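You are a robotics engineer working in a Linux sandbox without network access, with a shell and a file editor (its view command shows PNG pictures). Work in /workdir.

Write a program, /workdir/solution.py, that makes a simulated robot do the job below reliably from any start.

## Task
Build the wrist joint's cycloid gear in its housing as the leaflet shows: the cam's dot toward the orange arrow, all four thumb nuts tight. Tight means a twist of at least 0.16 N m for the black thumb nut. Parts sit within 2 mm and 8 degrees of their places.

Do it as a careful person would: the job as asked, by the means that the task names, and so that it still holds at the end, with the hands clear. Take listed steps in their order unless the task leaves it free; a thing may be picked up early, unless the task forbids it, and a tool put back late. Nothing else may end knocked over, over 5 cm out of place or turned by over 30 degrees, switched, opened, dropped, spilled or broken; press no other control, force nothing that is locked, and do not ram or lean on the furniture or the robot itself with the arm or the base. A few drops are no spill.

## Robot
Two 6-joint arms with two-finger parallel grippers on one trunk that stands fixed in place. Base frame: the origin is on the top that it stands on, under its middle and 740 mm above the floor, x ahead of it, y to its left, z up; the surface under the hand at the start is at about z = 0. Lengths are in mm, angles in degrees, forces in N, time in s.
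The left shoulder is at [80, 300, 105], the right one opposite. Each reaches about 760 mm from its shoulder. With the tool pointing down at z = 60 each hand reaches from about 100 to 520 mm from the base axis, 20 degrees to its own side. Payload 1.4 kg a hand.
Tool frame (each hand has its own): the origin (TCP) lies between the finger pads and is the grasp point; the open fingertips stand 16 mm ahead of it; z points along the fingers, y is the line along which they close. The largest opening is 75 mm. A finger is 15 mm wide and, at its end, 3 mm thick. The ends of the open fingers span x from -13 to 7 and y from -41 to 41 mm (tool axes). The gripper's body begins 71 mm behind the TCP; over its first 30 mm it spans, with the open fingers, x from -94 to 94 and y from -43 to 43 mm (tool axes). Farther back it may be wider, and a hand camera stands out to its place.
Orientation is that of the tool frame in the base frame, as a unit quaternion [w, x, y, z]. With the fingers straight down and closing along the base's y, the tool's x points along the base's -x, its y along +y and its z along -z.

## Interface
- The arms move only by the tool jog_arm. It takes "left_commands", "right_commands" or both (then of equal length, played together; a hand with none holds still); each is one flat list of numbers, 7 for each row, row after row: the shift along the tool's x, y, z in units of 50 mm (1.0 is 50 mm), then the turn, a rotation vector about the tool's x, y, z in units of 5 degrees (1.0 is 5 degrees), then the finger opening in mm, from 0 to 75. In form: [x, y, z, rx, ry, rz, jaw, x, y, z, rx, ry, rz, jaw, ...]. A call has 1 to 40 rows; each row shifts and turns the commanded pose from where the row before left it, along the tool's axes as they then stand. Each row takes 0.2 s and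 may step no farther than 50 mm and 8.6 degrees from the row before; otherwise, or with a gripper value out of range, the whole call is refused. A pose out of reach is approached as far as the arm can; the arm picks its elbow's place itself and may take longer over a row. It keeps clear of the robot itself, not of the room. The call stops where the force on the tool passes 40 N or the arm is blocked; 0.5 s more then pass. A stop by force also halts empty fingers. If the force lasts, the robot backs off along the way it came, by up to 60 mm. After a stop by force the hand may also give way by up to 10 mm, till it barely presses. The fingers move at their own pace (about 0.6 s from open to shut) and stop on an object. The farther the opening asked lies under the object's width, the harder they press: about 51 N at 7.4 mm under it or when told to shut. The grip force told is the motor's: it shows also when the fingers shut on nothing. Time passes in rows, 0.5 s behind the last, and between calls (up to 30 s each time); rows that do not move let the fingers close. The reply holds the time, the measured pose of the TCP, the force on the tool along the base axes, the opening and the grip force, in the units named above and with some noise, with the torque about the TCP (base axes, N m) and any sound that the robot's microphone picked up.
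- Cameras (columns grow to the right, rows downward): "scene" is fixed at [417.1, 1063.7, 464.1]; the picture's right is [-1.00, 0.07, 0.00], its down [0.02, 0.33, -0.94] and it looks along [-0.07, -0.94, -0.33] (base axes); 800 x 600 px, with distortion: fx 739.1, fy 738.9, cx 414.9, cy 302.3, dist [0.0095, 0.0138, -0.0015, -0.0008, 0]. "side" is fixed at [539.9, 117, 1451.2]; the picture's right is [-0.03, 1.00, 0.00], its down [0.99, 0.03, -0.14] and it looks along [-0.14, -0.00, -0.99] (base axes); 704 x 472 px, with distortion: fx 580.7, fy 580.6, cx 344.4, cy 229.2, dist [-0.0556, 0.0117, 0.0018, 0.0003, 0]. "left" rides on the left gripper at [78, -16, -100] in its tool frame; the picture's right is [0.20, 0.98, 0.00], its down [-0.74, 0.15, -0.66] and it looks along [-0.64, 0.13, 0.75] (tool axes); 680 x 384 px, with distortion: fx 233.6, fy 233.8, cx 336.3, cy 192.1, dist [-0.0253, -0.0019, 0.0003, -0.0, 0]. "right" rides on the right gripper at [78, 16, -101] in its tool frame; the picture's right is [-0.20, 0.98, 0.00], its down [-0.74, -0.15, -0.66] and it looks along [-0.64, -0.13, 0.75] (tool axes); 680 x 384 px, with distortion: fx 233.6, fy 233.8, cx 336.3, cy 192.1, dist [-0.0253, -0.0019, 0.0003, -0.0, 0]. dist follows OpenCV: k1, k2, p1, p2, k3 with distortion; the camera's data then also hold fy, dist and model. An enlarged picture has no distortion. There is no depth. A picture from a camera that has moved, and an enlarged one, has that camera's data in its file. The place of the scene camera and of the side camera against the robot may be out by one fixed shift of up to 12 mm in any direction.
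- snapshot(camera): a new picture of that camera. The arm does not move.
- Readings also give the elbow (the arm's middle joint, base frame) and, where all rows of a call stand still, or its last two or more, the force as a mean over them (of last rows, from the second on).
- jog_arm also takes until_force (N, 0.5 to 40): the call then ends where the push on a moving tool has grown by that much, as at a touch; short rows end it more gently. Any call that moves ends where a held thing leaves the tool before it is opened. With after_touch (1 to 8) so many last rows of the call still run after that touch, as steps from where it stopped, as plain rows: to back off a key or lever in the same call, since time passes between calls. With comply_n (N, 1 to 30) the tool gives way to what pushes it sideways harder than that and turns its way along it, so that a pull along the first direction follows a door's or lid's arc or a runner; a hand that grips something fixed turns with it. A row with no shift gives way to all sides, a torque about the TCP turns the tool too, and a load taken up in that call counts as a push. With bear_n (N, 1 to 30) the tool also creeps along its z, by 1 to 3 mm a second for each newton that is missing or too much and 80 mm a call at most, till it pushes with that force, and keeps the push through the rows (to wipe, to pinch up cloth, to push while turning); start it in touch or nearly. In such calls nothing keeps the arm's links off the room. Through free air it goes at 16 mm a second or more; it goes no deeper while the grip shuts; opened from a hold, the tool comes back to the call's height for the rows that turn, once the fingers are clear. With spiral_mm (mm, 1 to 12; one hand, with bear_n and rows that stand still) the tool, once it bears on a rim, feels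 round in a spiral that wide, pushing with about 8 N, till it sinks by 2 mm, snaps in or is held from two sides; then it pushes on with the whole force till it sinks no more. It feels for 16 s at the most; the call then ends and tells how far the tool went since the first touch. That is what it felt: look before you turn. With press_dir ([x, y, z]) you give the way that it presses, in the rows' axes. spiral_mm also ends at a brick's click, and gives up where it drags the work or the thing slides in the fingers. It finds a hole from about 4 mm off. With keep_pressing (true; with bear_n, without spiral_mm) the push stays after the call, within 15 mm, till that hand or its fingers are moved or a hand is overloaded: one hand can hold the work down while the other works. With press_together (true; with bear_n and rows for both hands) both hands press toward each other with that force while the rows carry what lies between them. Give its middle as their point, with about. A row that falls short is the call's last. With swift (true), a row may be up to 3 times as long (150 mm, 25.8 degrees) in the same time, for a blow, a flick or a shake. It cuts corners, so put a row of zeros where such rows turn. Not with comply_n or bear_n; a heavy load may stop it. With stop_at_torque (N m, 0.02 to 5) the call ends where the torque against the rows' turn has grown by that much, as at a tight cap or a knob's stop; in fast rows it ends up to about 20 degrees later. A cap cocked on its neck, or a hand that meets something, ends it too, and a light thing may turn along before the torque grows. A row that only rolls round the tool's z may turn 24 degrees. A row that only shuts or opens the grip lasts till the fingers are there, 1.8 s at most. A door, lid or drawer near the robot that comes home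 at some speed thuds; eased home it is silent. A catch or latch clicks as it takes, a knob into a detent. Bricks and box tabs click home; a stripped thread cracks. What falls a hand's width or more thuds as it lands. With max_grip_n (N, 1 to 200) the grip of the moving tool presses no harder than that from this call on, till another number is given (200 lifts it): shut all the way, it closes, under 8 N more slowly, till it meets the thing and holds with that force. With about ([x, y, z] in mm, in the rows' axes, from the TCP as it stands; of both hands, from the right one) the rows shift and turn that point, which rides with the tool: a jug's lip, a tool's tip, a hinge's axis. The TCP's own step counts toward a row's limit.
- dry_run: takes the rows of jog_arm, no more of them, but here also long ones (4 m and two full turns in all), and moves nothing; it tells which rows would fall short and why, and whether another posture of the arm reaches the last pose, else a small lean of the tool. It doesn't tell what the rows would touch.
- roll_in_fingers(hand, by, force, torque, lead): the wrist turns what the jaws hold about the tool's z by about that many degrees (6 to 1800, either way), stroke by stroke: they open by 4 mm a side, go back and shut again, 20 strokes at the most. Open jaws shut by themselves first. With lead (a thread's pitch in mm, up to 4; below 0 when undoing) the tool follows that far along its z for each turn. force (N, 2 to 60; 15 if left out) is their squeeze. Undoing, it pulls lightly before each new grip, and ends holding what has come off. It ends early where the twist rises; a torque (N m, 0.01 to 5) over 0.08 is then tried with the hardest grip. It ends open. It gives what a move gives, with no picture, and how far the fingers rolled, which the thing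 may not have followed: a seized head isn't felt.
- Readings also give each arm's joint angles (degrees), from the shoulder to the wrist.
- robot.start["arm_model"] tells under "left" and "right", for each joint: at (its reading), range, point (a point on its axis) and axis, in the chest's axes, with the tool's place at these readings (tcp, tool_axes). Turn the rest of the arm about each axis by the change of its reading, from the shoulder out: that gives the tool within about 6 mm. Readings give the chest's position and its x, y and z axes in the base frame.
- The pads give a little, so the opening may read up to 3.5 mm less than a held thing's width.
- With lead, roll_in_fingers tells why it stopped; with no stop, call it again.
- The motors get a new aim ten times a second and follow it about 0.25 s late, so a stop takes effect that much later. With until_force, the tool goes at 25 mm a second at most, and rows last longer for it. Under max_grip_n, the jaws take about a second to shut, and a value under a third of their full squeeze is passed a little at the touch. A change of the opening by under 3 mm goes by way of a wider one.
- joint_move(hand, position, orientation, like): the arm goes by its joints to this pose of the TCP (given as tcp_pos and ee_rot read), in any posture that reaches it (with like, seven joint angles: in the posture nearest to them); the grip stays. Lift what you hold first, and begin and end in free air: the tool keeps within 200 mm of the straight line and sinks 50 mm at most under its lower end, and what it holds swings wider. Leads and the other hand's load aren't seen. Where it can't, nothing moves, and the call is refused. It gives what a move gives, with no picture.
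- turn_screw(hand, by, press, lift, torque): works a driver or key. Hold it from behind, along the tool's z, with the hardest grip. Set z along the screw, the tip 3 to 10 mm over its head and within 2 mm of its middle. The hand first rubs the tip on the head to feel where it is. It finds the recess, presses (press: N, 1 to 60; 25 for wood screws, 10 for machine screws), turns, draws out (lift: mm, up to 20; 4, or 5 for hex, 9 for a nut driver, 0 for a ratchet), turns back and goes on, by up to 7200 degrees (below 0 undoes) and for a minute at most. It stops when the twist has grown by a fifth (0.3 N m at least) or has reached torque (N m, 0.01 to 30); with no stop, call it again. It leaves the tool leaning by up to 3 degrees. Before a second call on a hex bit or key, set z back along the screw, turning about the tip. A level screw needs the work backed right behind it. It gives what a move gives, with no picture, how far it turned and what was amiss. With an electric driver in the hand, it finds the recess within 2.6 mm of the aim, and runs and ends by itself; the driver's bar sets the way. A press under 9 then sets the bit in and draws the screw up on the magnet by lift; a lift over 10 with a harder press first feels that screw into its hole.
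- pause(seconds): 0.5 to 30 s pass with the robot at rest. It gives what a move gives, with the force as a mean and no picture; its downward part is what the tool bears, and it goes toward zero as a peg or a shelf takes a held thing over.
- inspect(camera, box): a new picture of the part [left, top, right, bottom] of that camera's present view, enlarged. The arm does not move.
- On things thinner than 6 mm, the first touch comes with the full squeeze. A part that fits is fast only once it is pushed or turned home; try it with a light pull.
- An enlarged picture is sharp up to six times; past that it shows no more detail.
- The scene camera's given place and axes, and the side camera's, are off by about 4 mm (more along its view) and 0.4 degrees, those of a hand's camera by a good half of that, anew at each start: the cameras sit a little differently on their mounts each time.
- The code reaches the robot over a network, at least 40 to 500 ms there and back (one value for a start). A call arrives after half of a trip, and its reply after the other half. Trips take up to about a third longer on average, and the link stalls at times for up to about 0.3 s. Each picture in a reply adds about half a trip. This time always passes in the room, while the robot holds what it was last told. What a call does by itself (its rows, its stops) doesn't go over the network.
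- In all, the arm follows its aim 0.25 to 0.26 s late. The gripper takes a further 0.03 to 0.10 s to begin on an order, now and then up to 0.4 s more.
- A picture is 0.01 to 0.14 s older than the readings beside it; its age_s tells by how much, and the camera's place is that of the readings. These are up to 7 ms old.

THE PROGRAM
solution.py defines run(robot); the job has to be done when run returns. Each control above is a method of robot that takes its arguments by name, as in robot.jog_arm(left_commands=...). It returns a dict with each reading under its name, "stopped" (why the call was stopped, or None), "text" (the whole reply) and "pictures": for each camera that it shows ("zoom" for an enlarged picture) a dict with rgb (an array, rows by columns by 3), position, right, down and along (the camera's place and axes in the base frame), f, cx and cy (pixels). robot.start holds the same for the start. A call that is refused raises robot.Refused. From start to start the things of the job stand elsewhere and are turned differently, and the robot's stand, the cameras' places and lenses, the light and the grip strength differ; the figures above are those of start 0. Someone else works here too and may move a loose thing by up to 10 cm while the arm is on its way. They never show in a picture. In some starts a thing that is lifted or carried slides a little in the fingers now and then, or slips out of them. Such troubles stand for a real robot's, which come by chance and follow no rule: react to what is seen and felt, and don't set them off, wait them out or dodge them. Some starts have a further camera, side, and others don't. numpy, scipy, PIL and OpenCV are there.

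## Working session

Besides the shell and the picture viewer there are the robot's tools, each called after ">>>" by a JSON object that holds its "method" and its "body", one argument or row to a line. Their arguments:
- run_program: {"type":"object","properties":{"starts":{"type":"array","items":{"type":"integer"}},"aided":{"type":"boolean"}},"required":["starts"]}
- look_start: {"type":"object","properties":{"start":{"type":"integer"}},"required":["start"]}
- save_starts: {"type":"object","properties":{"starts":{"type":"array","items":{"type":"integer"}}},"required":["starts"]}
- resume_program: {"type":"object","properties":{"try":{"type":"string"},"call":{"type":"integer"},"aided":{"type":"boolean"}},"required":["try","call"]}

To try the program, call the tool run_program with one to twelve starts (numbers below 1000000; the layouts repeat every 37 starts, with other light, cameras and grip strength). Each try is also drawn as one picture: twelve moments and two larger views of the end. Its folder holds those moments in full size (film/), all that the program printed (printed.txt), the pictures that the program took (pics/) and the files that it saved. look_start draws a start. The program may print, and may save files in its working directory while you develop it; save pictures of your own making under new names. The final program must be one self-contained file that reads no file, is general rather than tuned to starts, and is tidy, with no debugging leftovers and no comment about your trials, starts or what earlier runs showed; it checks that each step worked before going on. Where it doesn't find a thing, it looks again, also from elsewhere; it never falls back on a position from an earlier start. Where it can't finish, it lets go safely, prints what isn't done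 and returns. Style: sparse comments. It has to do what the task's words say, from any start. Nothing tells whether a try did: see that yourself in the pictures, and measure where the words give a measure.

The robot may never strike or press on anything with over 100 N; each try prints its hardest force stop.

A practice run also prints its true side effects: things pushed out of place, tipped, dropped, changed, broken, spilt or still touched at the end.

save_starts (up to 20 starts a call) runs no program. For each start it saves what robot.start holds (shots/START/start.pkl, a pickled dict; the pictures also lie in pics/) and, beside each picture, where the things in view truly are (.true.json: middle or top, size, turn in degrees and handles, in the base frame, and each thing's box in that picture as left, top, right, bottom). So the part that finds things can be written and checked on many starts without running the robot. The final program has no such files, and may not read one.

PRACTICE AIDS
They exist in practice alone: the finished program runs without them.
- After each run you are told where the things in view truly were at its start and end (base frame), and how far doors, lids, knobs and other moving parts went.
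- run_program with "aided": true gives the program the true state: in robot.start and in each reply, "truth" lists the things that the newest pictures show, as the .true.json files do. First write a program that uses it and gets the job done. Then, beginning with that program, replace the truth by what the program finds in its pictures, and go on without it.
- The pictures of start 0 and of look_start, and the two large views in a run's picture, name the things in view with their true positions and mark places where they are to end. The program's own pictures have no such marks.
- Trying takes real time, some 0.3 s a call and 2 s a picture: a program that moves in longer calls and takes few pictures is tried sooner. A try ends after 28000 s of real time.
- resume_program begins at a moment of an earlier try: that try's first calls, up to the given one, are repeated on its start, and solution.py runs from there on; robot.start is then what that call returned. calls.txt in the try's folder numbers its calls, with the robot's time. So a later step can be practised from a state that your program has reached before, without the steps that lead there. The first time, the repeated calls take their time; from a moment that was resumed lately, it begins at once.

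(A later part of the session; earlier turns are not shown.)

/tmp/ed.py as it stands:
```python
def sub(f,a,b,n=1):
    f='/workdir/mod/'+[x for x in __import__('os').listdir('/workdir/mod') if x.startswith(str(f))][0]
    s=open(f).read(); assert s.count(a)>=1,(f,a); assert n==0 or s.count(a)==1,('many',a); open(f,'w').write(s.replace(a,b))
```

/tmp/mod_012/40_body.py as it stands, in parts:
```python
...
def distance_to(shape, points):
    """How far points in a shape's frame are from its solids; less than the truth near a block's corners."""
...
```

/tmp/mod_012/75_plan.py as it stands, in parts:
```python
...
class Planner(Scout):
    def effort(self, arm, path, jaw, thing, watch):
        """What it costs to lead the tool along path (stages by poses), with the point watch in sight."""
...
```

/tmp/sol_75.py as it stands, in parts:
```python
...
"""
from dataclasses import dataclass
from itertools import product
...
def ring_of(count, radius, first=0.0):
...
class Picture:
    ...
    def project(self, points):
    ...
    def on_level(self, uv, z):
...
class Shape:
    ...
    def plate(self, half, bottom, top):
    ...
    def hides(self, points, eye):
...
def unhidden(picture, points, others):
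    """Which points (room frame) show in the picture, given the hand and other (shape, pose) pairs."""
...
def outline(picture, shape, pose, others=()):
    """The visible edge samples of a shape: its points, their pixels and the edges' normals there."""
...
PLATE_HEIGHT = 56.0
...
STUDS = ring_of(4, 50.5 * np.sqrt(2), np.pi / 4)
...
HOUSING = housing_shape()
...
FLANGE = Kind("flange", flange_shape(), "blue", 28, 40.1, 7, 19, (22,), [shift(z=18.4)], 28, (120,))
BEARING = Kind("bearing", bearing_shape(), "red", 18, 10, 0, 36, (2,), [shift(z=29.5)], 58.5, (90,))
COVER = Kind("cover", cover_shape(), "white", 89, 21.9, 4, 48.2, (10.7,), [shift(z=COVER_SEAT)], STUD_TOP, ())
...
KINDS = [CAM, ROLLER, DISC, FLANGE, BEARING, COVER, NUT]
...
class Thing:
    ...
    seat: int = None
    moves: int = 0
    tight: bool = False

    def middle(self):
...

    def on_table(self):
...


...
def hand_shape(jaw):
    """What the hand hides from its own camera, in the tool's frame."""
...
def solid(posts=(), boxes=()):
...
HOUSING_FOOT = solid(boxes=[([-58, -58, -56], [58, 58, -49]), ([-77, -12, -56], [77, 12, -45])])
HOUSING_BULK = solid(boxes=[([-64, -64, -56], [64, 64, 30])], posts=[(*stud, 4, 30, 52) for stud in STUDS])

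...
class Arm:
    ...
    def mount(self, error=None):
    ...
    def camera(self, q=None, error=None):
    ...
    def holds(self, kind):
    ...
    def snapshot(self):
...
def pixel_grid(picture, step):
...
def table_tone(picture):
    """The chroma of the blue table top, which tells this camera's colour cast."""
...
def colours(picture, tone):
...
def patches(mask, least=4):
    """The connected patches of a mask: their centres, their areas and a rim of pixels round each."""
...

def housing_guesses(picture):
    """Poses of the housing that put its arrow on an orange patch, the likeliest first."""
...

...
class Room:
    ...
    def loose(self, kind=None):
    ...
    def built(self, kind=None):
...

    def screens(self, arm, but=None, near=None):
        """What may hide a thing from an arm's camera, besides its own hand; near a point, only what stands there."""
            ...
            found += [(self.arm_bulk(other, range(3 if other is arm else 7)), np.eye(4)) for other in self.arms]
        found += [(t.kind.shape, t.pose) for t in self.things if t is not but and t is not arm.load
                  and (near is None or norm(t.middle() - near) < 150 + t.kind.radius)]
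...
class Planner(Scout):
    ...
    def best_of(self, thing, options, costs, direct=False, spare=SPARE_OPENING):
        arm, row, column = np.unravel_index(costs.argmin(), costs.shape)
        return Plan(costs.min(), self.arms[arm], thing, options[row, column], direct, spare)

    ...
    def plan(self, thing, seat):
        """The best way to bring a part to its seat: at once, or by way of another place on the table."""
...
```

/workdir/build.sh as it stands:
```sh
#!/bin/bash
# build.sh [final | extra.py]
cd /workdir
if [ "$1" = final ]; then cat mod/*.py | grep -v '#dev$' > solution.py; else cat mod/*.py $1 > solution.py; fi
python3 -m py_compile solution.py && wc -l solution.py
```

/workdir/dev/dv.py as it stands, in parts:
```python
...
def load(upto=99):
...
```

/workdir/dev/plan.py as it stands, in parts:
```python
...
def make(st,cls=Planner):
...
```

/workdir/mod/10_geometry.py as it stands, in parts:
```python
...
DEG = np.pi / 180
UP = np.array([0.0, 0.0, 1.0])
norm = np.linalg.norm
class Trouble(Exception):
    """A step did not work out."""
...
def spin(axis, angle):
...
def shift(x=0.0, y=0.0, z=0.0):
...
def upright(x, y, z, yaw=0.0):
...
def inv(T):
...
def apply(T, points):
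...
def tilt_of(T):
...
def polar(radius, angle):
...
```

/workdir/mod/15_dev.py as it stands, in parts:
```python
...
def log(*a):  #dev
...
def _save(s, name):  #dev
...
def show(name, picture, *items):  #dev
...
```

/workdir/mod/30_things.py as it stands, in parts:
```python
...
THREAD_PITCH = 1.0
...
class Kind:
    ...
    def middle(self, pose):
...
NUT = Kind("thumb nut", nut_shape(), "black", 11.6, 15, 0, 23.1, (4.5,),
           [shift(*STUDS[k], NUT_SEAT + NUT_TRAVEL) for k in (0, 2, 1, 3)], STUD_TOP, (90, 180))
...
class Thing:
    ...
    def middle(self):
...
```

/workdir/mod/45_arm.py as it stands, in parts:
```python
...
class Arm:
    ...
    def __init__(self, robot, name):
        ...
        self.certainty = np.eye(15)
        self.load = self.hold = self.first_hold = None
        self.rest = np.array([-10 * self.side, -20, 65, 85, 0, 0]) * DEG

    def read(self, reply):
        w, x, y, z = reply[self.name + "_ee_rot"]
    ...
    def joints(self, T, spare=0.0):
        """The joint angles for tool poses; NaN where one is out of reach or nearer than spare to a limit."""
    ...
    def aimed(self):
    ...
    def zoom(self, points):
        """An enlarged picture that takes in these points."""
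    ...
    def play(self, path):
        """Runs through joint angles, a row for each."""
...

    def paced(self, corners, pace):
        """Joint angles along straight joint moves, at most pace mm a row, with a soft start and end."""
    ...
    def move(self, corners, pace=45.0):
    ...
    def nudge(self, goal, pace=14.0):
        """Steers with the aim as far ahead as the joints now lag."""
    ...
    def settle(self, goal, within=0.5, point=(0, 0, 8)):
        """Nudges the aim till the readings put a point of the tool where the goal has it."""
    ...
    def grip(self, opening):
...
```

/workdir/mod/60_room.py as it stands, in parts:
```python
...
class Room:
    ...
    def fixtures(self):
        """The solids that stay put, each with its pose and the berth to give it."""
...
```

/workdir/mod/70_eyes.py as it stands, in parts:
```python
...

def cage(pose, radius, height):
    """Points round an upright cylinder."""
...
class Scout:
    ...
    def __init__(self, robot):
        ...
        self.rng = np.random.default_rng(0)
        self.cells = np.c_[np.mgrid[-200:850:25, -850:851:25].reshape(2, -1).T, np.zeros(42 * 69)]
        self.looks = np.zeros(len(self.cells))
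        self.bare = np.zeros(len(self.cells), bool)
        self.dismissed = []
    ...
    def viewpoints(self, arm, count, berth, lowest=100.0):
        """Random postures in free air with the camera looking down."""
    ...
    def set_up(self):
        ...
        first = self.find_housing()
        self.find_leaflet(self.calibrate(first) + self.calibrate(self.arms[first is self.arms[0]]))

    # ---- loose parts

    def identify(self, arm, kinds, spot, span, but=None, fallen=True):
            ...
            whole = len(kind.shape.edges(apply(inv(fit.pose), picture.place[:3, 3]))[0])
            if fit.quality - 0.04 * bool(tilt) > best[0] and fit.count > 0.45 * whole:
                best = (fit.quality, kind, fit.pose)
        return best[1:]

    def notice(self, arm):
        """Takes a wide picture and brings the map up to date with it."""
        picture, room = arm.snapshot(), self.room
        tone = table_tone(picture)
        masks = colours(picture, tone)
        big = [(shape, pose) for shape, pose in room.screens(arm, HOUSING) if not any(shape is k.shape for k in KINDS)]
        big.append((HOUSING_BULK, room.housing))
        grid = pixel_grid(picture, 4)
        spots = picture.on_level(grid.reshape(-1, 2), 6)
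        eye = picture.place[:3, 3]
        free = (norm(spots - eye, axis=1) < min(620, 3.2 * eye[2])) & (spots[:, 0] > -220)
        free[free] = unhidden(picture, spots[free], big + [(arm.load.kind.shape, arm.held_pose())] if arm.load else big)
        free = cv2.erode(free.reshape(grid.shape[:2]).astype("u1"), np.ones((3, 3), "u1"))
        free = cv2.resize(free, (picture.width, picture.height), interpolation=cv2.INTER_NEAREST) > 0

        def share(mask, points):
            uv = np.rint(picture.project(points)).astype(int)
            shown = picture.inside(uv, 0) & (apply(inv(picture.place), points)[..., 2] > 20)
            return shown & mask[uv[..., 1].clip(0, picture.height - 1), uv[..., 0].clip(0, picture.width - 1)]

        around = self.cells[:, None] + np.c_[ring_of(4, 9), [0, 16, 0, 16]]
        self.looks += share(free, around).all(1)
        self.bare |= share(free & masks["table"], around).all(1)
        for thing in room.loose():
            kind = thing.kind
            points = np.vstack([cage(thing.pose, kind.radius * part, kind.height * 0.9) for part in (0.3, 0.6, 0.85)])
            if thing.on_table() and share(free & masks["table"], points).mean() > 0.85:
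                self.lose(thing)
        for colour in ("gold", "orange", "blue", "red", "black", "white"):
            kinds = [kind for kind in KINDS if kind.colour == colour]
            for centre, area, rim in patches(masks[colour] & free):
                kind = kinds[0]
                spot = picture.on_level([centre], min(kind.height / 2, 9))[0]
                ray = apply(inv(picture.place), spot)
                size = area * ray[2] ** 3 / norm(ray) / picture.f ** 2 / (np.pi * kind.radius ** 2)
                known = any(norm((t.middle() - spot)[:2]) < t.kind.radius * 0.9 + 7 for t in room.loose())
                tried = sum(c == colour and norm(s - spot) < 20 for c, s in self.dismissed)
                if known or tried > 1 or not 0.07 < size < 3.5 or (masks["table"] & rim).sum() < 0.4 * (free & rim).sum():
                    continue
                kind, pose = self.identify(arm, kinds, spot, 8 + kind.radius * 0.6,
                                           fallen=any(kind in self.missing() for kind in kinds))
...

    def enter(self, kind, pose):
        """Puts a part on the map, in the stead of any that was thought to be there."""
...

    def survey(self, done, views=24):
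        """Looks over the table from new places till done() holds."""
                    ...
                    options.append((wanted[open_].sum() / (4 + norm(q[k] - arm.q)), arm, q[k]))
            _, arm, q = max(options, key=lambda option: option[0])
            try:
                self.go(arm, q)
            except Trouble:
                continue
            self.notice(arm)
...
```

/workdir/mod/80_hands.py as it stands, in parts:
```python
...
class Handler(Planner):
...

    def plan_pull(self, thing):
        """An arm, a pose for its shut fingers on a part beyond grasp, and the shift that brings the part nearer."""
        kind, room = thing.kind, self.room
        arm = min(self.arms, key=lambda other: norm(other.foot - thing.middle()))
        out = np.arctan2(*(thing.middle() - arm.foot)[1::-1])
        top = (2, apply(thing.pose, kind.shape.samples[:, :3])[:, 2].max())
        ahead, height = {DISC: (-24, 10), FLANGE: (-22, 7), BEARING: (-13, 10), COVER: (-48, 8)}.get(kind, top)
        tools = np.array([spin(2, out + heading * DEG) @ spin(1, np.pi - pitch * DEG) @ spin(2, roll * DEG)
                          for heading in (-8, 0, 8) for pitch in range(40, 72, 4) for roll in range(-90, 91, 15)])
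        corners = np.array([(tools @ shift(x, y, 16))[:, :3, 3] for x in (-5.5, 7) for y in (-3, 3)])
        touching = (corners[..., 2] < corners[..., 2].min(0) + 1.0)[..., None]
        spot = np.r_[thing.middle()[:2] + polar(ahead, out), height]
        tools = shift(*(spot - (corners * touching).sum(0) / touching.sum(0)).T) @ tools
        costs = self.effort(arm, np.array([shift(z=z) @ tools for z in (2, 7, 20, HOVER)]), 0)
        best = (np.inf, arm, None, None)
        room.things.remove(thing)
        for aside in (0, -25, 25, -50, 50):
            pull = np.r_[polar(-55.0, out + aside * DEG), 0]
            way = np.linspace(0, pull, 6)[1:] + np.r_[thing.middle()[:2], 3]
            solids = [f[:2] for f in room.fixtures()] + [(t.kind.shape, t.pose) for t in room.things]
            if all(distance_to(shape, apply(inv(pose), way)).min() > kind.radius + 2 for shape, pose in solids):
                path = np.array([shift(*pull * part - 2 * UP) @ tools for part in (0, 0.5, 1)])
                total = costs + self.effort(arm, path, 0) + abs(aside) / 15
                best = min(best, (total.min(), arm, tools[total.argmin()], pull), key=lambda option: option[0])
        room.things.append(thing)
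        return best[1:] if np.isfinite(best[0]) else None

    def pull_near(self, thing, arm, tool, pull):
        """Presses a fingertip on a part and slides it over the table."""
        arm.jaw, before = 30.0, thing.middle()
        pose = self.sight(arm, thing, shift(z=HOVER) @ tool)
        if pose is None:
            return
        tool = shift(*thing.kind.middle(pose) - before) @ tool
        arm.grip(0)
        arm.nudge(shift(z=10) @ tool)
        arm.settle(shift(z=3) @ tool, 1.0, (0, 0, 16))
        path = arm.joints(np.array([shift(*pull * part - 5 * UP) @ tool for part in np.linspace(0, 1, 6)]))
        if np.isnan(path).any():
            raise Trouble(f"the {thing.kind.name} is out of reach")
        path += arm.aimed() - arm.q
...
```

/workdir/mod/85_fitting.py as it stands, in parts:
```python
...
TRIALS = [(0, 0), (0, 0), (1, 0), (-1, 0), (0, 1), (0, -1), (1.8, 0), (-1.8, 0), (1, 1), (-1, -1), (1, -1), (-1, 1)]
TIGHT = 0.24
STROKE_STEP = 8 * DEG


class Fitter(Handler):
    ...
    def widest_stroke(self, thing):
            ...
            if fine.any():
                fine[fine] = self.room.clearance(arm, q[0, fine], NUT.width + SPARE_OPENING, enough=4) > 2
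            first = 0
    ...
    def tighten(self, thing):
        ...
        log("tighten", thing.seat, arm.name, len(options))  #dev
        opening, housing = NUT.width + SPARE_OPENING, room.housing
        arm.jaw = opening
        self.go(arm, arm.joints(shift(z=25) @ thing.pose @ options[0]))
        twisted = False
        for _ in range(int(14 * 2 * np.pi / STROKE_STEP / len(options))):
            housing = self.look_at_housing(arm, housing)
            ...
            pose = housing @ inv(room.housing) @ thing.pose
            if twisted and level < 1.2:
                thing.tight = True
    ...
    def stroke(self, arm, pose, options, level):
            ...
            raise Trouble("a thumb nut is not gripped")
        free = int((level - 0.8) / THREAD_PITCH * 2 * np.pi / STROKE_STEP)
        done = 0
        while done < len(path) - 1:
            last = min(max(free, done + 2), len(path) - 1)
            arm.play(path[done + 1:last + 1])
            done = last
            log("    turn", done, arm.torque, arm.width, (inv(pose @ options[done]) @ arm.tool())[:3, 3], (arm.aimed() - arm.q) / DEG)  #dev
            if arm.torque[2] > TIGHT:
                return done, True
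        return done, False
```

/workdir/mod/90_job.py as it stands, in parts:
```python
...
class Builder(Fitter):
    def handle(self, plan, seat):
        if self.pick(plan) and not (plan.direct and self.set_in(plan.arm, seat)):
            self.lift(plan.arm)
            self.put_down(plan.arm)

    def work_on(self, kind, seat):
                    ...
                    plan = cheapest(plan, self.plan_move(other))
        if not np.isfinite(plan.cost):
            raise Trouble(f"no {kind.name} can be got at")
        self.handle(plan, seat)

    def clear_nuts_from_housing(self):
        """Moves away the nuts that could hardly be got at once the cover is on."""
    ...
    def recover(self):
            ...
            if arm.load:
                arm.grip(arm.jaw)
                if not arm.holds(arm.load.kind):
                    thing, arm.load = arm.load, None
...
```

```bash
cd /workdir && cat > /tmp/e1.py <<'E'
import sys; sys.path.insert(0,'/tmp')
from ed import sub
# ---- tighten
sub(85,'TIGHT = 0.24','TIGHT = 0.2')
sub(85,'NUT.width + SPARE_OPENING, enough=4) > 2','NUT_OPENING, enough=4) > 2')
sub(85,'STROKE_STEP = 8 * DEG','STROKE_STEP = 8 * DEG\nNUT_OPENING = NUT.width + 16')
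sub(85,'''        opening, housing = NUT.width + SPARE_OPENING, room.housing
        arm.jaw = opening
''','''        arm.jaw, housing = NUT_OPENING, room.housing
''')
sub(85,'if twisted and level < 1.2:','if twisted and level < 1.8:')
sub(85,'''            arm.jaw = opening
            back = arm.joints(pose @ shift(z=1) @ options[[done, done] + list(range(done, -1, -1))])
            arm.play(back[~np.isnan(back[:, 0])])
''','''            arm.grip(NUT_OPENING)
            back = arm.joints(pose @ shift(z=1) @ options[done::-1])
            arm.play(back[~np.isnan(back[:, 0])])
            arm.trim_aim()
''')
sub(85,'''        free = int((level - 0.8) / THREAD_PITCH * 2 * np.pi / STROKE_STEP)
        done = 0
        while done < len(path) - 1:
            last = min(max(free, done + 2), len(path) - 1)
''','''        free = int((level - 1.5) / THREAD_PITCH * 2 * np.pi / STROKE_STEP)
        done, twists = 0, [0.0]
        while done < len(path) - 1:
            last = min(max(free, done + (1 if twists[-1] > TIGHT / 2 else 2)), len(path) - 1)
''')
sub(85,'''            if arm.torque[2] > TIGHT:
                return done, True
''','''            if done < free and arm.torque[2] < 0.3:
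                arm.drags.append(arm.torque[2])
            twists.append(arm.torque[2] - np.median(arm.drags[-9:]))
            if min(twists[-2:]) > TIGHT:
                return done, True
''')
sub(45,'''        self.load = self.hold = self.first_hold = None
''','''        self.load = self.hold = self.first_hold = None
        self.tone = None
        self.drags = [0.06]  # twists that the joints' friction showed while a nut ran free
''')
sub(45,'''    def paced(self''','''    def trim_aim(self):
        """In free air, takes up any sideways drift between the commanded pose and the one reckoned."""
        self.aim = shift(*0.5 * (self.told - self.aim)[:2, 3]) @ self.aim

    def paced(self''')
# ---- pull
s=open('/workdir/mod/80_hands.py').read()
i=s.index('    def plan_pull(self')
s=s[:i]+'''    def plan_pull(self, thing):
        """An arm, a pose that lays its shut fingers flat on a part's far edge, and a shift that brings the part nearer."""
        kind, room = thing.kind, self.room
        arm = min(self.arms, key=lambda other: norm(other.foot - thing.middle()))
        out = np.arctan2(*(thing.middle() - arm.foot)[1::-1])
        points = apply(thing.pose, kind.shape.samples[:, :3])
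        top = points[:, 2].max()
        ahead = ((points[points[:, 2] > top - 1.5] - thing.middle())[:, :2] @ polar(1.0, out)).max()
        tools, costs = [], []
        for heading, pitch, way, bite in product((0, -9, 9), range(40, 71, 3), (-1, 1), (8, 5)):
            tools.append(upright(*thing.middle()[:2], top, out + heading * DEG) @ shift(ahead) @ spin(1, np.pi - pitch * DEG)
                         @ upright(0, 0, bite - 16, way * np.pi / 2) @ shift(0, way * (3 + bite / 7)))
            costs.append(((pitch - 40) / 10) ** 2 + 8 - bite)
        tools, best = np.array(tools), (np.inf, arm, None, None)
        costs += self.effort(arm, np.array([shift(z=z) @ tools for z in (7, 12, 20, HOVER)]), 0)
        room.things.remove(thing)
        solids = [f[:2] for f in room.fixtures()] + [(t.kind.shape, t.pose) for t in room.things]
        for length, aside in product((85, 50), (0, -20, 20, -40, 40)):
            pull = np.r_[polar(-length, out + aside * DEG), 0]
            way = np.linspace(0, pull, 9)[1:] + np.r_[thing.middle()[:2], 3]
            if all(distance_to(shape, apply(inv(pose), way)).min() > kind.radius + 4 for shape, pose in solids):
                path = np.array([shift(*pull * part - 2 * UP) @ tools for part in np.linspace(0, 1, 4)])
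                total = costs + self.effort(arm, path, 0) + abs(aside) / 12 - length / 15
                best = min(best, (total.min(), arm, tools[total.argmin()], pull), key=lambda option: option[0])
        room.things.append(thing)
        return best[1:] if np.isfinite(best[0]) else None

    def pull_near(self, thing, arm, tool, pull):
        """Draws a part that lies beyond grasp over the table."""
        arm.jaw, hook = 0.0, shift(*-thing.middle()) @ tool
        pose = self.sight(arm, thing, shift(z=HOVER) @ tool)
        if pose is None:
            return
        for rise in (18, 8):
            goal = shift(*thing.kind.middle(pose) + rise * UP) @ hook
            arm.nudge(goal)
            arm.settle(goal, 1.5)
            seen = self.measure(arm, thing)
            log("  hook", tilt_of(hook) / DEG, None if seen is None else (seen - pose)[:3, 3], arm.q / DEG)  #dev
            pose = pose if seen is None else seen
        tool = shift(*thing.kind.middle(pose)) @ hook
        arm.settle(shift(z=4) @ tool, 1.0)
        path = arm.joints(np.array([shift(*pull * part - 6 * UP) @ tool for part in np.linspace(0, 1, 8)]))
        if np.isnan(path).any():
            raise Trouble(f"the {thing.kind.name} is out of reach")
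        path += arm.aimed() - arm.q
        arm.move(path[:1], 4)
        log("  press", (arm.tool() - tool)[:3, 3], arm.force, show("press", arm.zoom(cage(pose, 30, 20))))  #dev
        arm.move(path[1:], 5)
        log("  pulled", (arm.tool() - tool)[:3, 3], arm.force, pull, show("pulled", arm.zoom(cage(shift(*pull) @ pose, 30, 20))))  #dev
        thing.pose = shift(*(arm.tool() - tool)[:2, 3]) @ thing.pose
        arm.nudge(shift(z=HOVER) @ arm.tool())
        self.notice(arm)

'''
open('/workdir/mod/80_hands.py','w').write(s+'\n')
E
python3 /tmp/e1.py; tail -c 300 mod/80_hands.py | cat -A | tail -5; python3 - <<'E'
import pickle,numpy as np
rows=pickle.load(open('/tmp/fp2.pkl','rb'))
for n in ['cam','roller','disc','flange','bearing','cover','thumb nut']:
    X=np.array([r[4:8] for r in rows if r[0]==n and r[3] and r[2]>.68]); print(n,len(X),'contrast',np.percentile(X[:,0]-X[:,2],[0,10,50]).round(2),'tab ring',np.percentile(X[:,3],[0,10,50]).round(2),'tab in',X[:,1].max().round(2))
for r in rows:
    if not r[3] and r[2]>.66: print(r[:3],np.array(r[4:8]).round(2),r[8:])
E
```

```text
        thing.pose = shift(*(arm.tool() - tool)[:2, 3]) @ thing.pose$
        arm.nudge(shift(z=HOVER) @ arm.tool())$
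        self.notice(arm)$
$
$
cam 8 contrast [0.73 0.8  0.95] tab ring [0.84 0.94 1.  ] tab in 0.0
roller 52 contrast [0.63 0.92 0.99] tab ring [0.69 0.93 1.  ] tab in 0.0
disc 14 contrast [0.67 0.7  0.82] tab ring [0.62 0.83 1.  ] tab in 0.11
flange 9 contrast [0.71 0.83 0.93] tab ring [0.76 0.88 1.  ] tab in 0.1
bearing 13 contrast [0.21 0.27 0.31] tab ring [0.99 1.   1.  ] tab in 0.39
cover 9 contrast [0.39 0.44 0.7 ] tab ring [0.64 0.65 0.78] tab in 0.02
thumb nut 23 contrast [0.6  0.76 0.98] tab ring [0.76 0.91 0.99] tab in 0.0
('thumb nut', 0, 0.89) [1. 0. 0. 1.] ('18', 133.0, 'thumb nut')
('thumb nut', 0, 0.69) [0.37 0.24 0.11 0.46] ('18', 191.7, 'thumb nut')
('disc', 0, 0.79) [0.82 0.   0.   1.  ] ('18', 766.4, 'disc')
('cam', 90, 0.81) [0.5  0.   0.18 0.  ] ('18', 1014.8, 'cam')
('cam', 90, 0.8) [0.87 0.13 0.14 0.87] ('28', 164.9, 'None')
('thumb nut', 0, 0.84) [1.   0.   0.04 0.99] ('28', 223.9, 'thumb nut')
('disc', 0, 0.87) [0.8  0.01 0.   0.94] ('28', 759.8, 'disc')
('thumb nut', 0, 0.78) [0.78 0.   0.01 1.  ] ('28', 979.8, 'thumb nut')
('thumb nut', 0, 0.76) [1.   0.   0.02 0.99] ('32', 191.8, 'thumb nut')
('cam', 0, 0.73) [1.   0.   0.97 0.02] ('32', 504.1, 'None')
('flange', 0, 0.87) [0.9 0.  0.  1. ] ('32', 578.5, 'flange')
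('thumb nut', 0, 0.76) [0.99 0.   0.44 0.53] ('32', 699.4, 'None')
('thumb nut', 90, 0.71) [0.07 0.65 0.32 0.22] ('34', 178.2, 'None')
('thumb nut', 0, 0.82) [1.   0.   0.1  0.97] ('34', 178.2, 'thumb nut')
('flange', 0, 0.93) [0.9  0.   0.01 0.99] ('34', 298.4, 'None')
('cam', 0, 0.7) [0.21 0.   0.35 0.05] ('34', 421.4, 'None')
('flange', 0, 0.9) [0.92 0.   0.   1.  ] ('34', 500.5, 'flange')
('cam', 90, 0.74) [0.01 0.   0.11 0.54] ('5', 147.2, 'cam')
('thumb nut', 0, 0.8) [1. 0. 0. 1.] ('5', 160.2, 'thumb nut')
('thumb nut', 0, 0.83) [1.   0.   0.01 1.  ] ('7', 151.5, 'thumb nut')
```

```bash
cd /workdir && cat > /tmp/e2.py <<'E'
import sys; sys.path.insert(0,'/tmp')
from ed import sub
sub(40,'''HOUSING_BULK = solid(boxes=[([-64, -64, -56], [64, 64, 30])], posts=[(*stud, 4, 30, 52) for stud in STUDS])''',
'''HOUSING_BULK = solid([(0, 0, 46, 0, 27)] + [(*stud, 8, 0, 52) for stud in STUDS], [([-64, -64, -56], [64, 64, 1])])''')
sub(50,'''def housing_guesses(''','''def stands_out(picture, tone, kind, pose, others):
    """Whether a part fitted on the table has its own colour inside its outline, and table round it."""
    masks = colours(picture, tone)
    hull = cv2.convexHull(outline(picture, kind.shape, pose, others)[1].astype(np.int32))
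    inside = cv2.fillConvexPoly(np.zeros(picture.rgb.shape[:2], "u1"), hull, 1)
    depth = (cv2.distanceTransform(inside, cv2.DIST_L2, 3) - cv2.distanceTransform(1 - inside, cv2.DIST_L2, 3))
    depth /= np.sqrt(inside.sum()) + 1
    core, ring = depth > 0.055, abs(depth + 0.17) < 0.085
    if not (core.any() and ring.any()):
        return False
    contrast = masks[kind.colour][core].mean() - masks[kind.colour][ring].mean()
    return contrast > {BEARING: 0.1, COVER: 0.2}.get(kind, 0.35) and masks["table"][ring].mean() > 0.25


def housing_guesses(''')
sub(70,'''        self.cells = np.c_[np.mgrid[-200:850:25, -850:851:25].reshape(2, -1).T, np.zeros(42 * 69)]
        self.looks = np.zeros(len(self.cells))
''','''        self.cells = TABLE_CELLS
        self.looks = np.zeros(len(self.cells))
''')
sub(70,'''def cage(''','''# Spots of the table in the housing's frame; a row of them runs close along each edge of its plate.
TABLE_CELLS = np.array([(x, y, -PLATE_HEIGHT) for x in range(-660, 661, 22) for y in range(-462, 353, 22)])


def cage(''')
sub(70,'''self.calibrate(self.arms[first is self.arms[0]]))
''','''self.calibrate(self.arms[first is self.arms[0]]))
        self.cells = apply(self.room.housing, TABLE_CELLS)
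''')
sub(70,'''            if fit.quality - 0.04 * bool(tilt) > best[0] and fit.count > 0.45 * whole:
                best = (fit.quality, kind, fit.pose)
''','''            if fit.quality - 0.04 * bool(tilt) > best[0] and fit.count > 0.45 * whole:
                if but or stands_out(picture, arm.tone, kind, fit.pose, others):
                    best = (fit.quality, kind, fit.pose)
''')
s=open('/workdir/mod/70_eyes.py').read()
i=s.index('    def notice(self'); j=s.index('    def enter(self')
s=s[:i]+'''    def notice(self, arm):
        """Takes a wide picture and brings the map up to date with it."""
        picture, room = arm.snapshot(), self.room
        arm.tone = table_tone(picture)
        masks = colours(picture, arm.tone)
        gear = [(HOUSING_BULK, room.housing)] + [(t.kind.shape, t.pose) for t in room.built(COVER) + room.built(FLANGE)]
        grid = pixel_grid(picture, 4)
        spots = picture.on_level(grid.reshape(-1, 2), 6)
        eye = picture.place[:3, 3]
        near = (norm(spots - eye, axis=1) < min(620, 3.2 * eye[2])) & (spots[:, 0] > -220)

        def unhidden_by(screens, margin):
            mask = near.copy()
            mask[near] = unhidden(picture, spots[near], screens)
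            mask = cv2.erode(mask.reshape(grid.shape[:2]).astype("u1"), np.ones((margin, margin), "u1"))
            return cv2.resize(mask, (picture.width, picture.height), interpolation=cv2.INTER_NEAREST) > 0

        def share(mask, points):
            uv = np.rint(picture.project(points)).astype(int)
            shown = picture.inside(uv, 4) & (apply(inv(picture.place), points)[..., 2] > 20)
            return shown & mask[uv[..., 1].clip(0, picture.height - 1), uv[..., 0].clip(0, picture.width - 1)]

        clear = unhidden_by(room.screens(arm, HOUSING, parts=False), 3)
        free, up_to_gear = clear & unhidden_by(gear, 3), clear & unhidden_by(gear, 1)
        self.looks += share(clear, self.cells + 8 * UP) & unhidden(picture, self.cells + 8 * UP, gear)
        self.bare |= share(free & masks["table"], self.cells[:, None] + np.c_[ring_of(4, 9), [0, 16, 0, 16]]).all(1)
        for thing in room.loose():
            kind = thing.kind
            points = np.vstack([cage(thing.pose, kind.radius * part, kind.height * 0.9) for part in (0.3, 0.6, 0.85)])
            if thing.on_table() and share(free & masks["table"], points).mean() > 0.85:
                self.lose(thing)
        for colour in ("gold", "orange", "blue", "red", "black", "white"):
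            kinds = [kind for kind in KINDS if kind.colour == colour and len(room.built(kind)) < len(kind.seats)]
            for centre, area, rim in patches(masks[colour] & (up_to_gear if colour in ("gold", "red") else free)):
                for kind in kinds[:1]:
                    spot = picture.on_level([centre], min(kind.height / 2, 9))[0]
                    ray = apply(inv(picture.place), spot)
                    size = area * ray[2] ** 3 / norm(ray) / picture.f ** 2 / (np.pi * kind.radius ** 2)
                    if 0.07 < size < 3.5 and (masks["table"] & rim).sum() > 0.4 * (free & rim).sum():
                        self.examine(arm, kinds, spot)

    def examine(self, arm, kinds, spot):
        """Looks closely at a patch of colour, unless it is a known part or has twice turned out to be none."""
        colour = kinds[0].colour
        known = any(norm((t.middle() - spot)[:2]) < t.kind.radius * 0.9 + 7 for t in self.room.loose())
        if known or sum(c == colour and norm(s - spot) < 20 for c, s in self.dismissed) > 1:
            return
        fallen = any(kind in self.missing() for kind in kinds)
        kind, pose = self.identify(arm, kinds, spot, 8 + kinds[0].radius * 0.6, fallen=fallen)
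        log("blob", colour, spot, kind and kind.name)  #dev
        if kind:
            self.enter(kind, pose)
        else:
            self.dismissed.append((colour, spot))

'''+s[j:]
i=s.index('    def survey(self')
s=s[:i]+'''    def survey(self, done, views):
        """Looks over the table from new places till done() holds."""
        room = self.room
        screens = [(HOUSING_BULK, room.housing)] + [f[:2] for f in room.fixtures()]
        screens += [(t.kind.shape, t.pose) for t in room.built(COVER)]
        worth = np.exp(-((TABLE_CELLS[:, :2] / (520, 330)) ** 4).sum(1)) * (1 + 4 * (abs(TABLE_CELLS[:, :2]).max(1) < 90))
        worth *= np.min([norm(self.cells - arm.foot, axis=1) for arm in self.arms], 0) < 780
        for shape, pose in screens:
            worth[distance_to(shape, apply(inv(pose), self.cells + UP)) < 0] = 0
        for _ in range(views):
            if done():
                return
            wanted = worth * 0.15 ** self.looks
            cells, counts = np.unique(self.rng.choice(len(wanted), 250, p=wanted / wanted.sum()), return_counts=True)
            points, options = self.cells[cells] + 8 * UP, []
            for arm in self.arms:
                q, clear = self.viewpoints(arm, 2500, 26.0)
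                eyes = arm.camera(q)[:, :3, 3]
                shown = self.in_view(arm, q, points) & (norm(points - eyes[:, None], axis=-1) < 2.6 * eyes[:, 2:].clip(0, 210))
                for shape, pose in screens:
                    eye, point = np.nonzero(shown)
                    shown[shown] = ~shape.hides(apply(inv(pose), points)[point], apply(inv(pose), eyes)[eye])
                gain = shown @ counts / (4 + norm(q - arm.q, axis=1))
                order = np.argsort(-gain)[:60]
                options += [(gain[k], arm, q[k]) for k in order[clear(q[order])][:1]]
            try:
                _, arm, q = max(options, key=lambda option: option[0])
                self.go(arm, q)
            except (Trouble, ValueError):
                continue
            self.notice(arm)
            log("survey", arm.name, q / DEG, [k.name for k in self.missing()])  #dev


'''
open('/workdir/mod/70_eyes.py','w').write(s)
sub(70,'''            try:
                _, arm, q = max(options, key=lambda option: option[0])
                self.go(arm, q)
            except (Trouble, ValueError):
''','''            _, arm, q = max(options, key=lambda option: option[0], default=(0, arm, arm.rest))
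            try:
                self.go(arm, q)
            except Trouble:
''')
sub(60,'def screens(self, arm, but=None, near=None):','def screens(self, arm, but=None, near=None, parts=True):')
sub(60,'for t in self.things if t is not but and t is not arm.load','for t in self.things if parts and t is not but and t is not arm.load')
sub(30,'''    moves: int = 0
''','''    moves: int = 0
    misses: int = 0
''')
sub(75,'''        arm, row, column = np.unravel_index(costs.argmin(), costs.shape)
''','''        costs = costs + thing.misses * self.rng.uniform(0, 3, costs.shape)
        arm, row, column = np.unravel_index(costs.argmin(), costs.shape)
''')
sub(90,'''        if self.pick(plan) and not (plan.direct and self.set_in(plan.arm, seat)):
            self.lift(plan.arm)
            self.put_down(plan.arm)
''','''        thing = plan.thing
        thing.misses += 1
        if self.pick(plan):
            thing.misses = 0
            if not (plan.direct and self.set_in(plan.arm, seat)):
                self.lift(plan.arm)
                self.put_down(plan.arm)
        elif thing.misses > 3 and thing in self.room.things:
            self.lose(thing)
''')
sub(90,'''        if not np.isfinite(plan.cost):
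            raise Trouble(f"no {kind.name} can be got at")
''','''        if not np.isfinite(plan.cost):
            for thing in things:
                self.lose(thing)
            raise Trouble(f"no {kind.name} can be got at")
''')
sub(90,'''                arm.grip(arm.jaw)
                if not arm.holds''','''                with suppress(Trouble):
                    arm.grip(arm.jaw)
                if not arm.holds''')
sub(10,'from dataclasses','from contextlib import suppress\nfrom dataclasses')
E
python3 /tmp/e2.py && ./build.sh && cat > dev/sv.py <<'E'
# offline: how soon the survey sees the cells along the housing
from plan import *
import sol_75
for st in map(int,sys.argv[1:]):
    P=make(st); room=P.room; P.cells=apply(room.housing,TABLE_CELLS); hist=[]
    ring=(abs(TABLE_CELLS[:,:2]).max(1)==66); inner=(abs(TABLE_CELLS[:,:2])<(450,285)).all(1)&(abs(TABLE_CELLS[:,:2]).max(1)>=66)&(np.min([norm(P.cells-a.foot,axis=1) for a in P.arms],0)<750)
    for shape,pose,_ in room.fixtures():
        m=distance_to(shape,apply(inv(pose),P.cells+UP))<0; ring&=~m; inner&=~m
    def go(arm,q,b=0):
        for a in P.arms: a.q=a.rest
        arm.q=q
    def notice(arm):
        pic=arm.lens; pic.place=arm.camera(); pic.hand=(hand_shape(75),inv(arm.mount())); pts=P.cells+8*UP; eye=pic.place[:3,3]
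        P.looks+=unhidden(pic,pts,room.screens(arm,HOUSING,parts=False)+[(HOUSING_BULK,room.housing)])&(norm(pts-eye,axis=1)<min(620,3.2*eye[2]))
        hist.append('%d/%d'%((P.looks[ring]==0).sum(),(P.looks[inner]==0).sum()))
    P.go=go; P.notice=notice; sol_75.log=lambda *a:None; t=time.time(); P.survey(lambda:False,14)
    print(st,'%.0fs'%(time.time()-t),*hist,TABLE_CELLS[ring&(P.looks==0),:2].astype(int).tolist(),flush=True)
E
cd dev && sed -i 's/P.bare\[:\]=.*/P.cells=apply(room.housing,TABLE_CELLS); P.bare[:]=(abs(TABLE_CELLS[:,:2])<(450,290)).all(1)/' plan.py && (python3 sv.py 5 6 15 17 & python3 sv.py 23 25 32 36; wait)
```

```text
2200 solution.py
23 6s 16/337 5/217 0/118 0/33 0/18 0/18 0/8 0/4 0/0 0/0 0/0 0/0 0/0 0/0 []
5 8s 10/566 5/306 5/187 5/87 0/65 0/18 0/2 0/0 0/0 0/0 0/0 0/0 0/0 0/0 []
25 7s 16/346 5/218 0/152 0/78 0/37 0/14 0/7 0/7 0/7 0/6 0/1 0/1 0/1 0/1 []
6 6s 10/435 5/188 0/101 0/52 0/47 0/30 0/9 0/4 0/4 0/3 0/3 0/1 0/1 0/1 []
32 6s 17/340 6/218 0/111 0/30 0/15 0/15 0/11 0/11 0/4 0/0 0/0 0/0 0/0 0/0 []
15 5s 11/452 5/212 5/114 5/69 0/53 0/27 0/18 0/3 0/3 0/3 0/1 0/1 0/0 0/0 []
36 6s 10/419 5/199 0/109 0/62 0/35 0/12 0/2 0/2 0/2 0/2 0/2 0/2 0/1 0/1 []
17 6s 15/348 4/208 1/121 1/58 0/26 0/17 0/17 0/1 0/1 0/1 0/1 0/1 0/1 0/0 []
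```

```bash
cd /workdir && cat > dev/x_hard.py <<'E'
def run(robot):
    b = Builder(robot); b.set_up(); b.survey(lambda: not b.missing(), 14); _save(b, "survey"); room = b.room
    far = lambda t: min(norm(a.foot - t.middle()) for a in b.arms)
    near = lambda t: abs(apply(inv(room.housing), t.middle())[:2]).max()
    out = [k.name for k in b.missing()]
    for _ in range(7):
        L = [t for t in room.loose() if (far(t) > 672 or near(t) < 80) and not t.moves]
        if not L: break
        t = L[0]; plan = b.plan_move(t); log("HARD", t.kind.name, far(t), near(t), plan.cost, plan.spare)
        out.append("%s %.0f %.0f c%.0f" % (t.kind.name[:4], far(t), near(t), plan.cost))
        if np.isfinite(plan.cost): b.attempt(lambda: b.handle(plan, None))
        else:
            pull = b.plan_pull(t) if far(t) > 600 else None
            if pull: b.attempt(lambda: b.pull_near(t, *pull))
            else: t.moves = 1; out.append("none")
    print(out)
E
./build.sh dev/x_hard.py
```

```text
2216 solution.py
```

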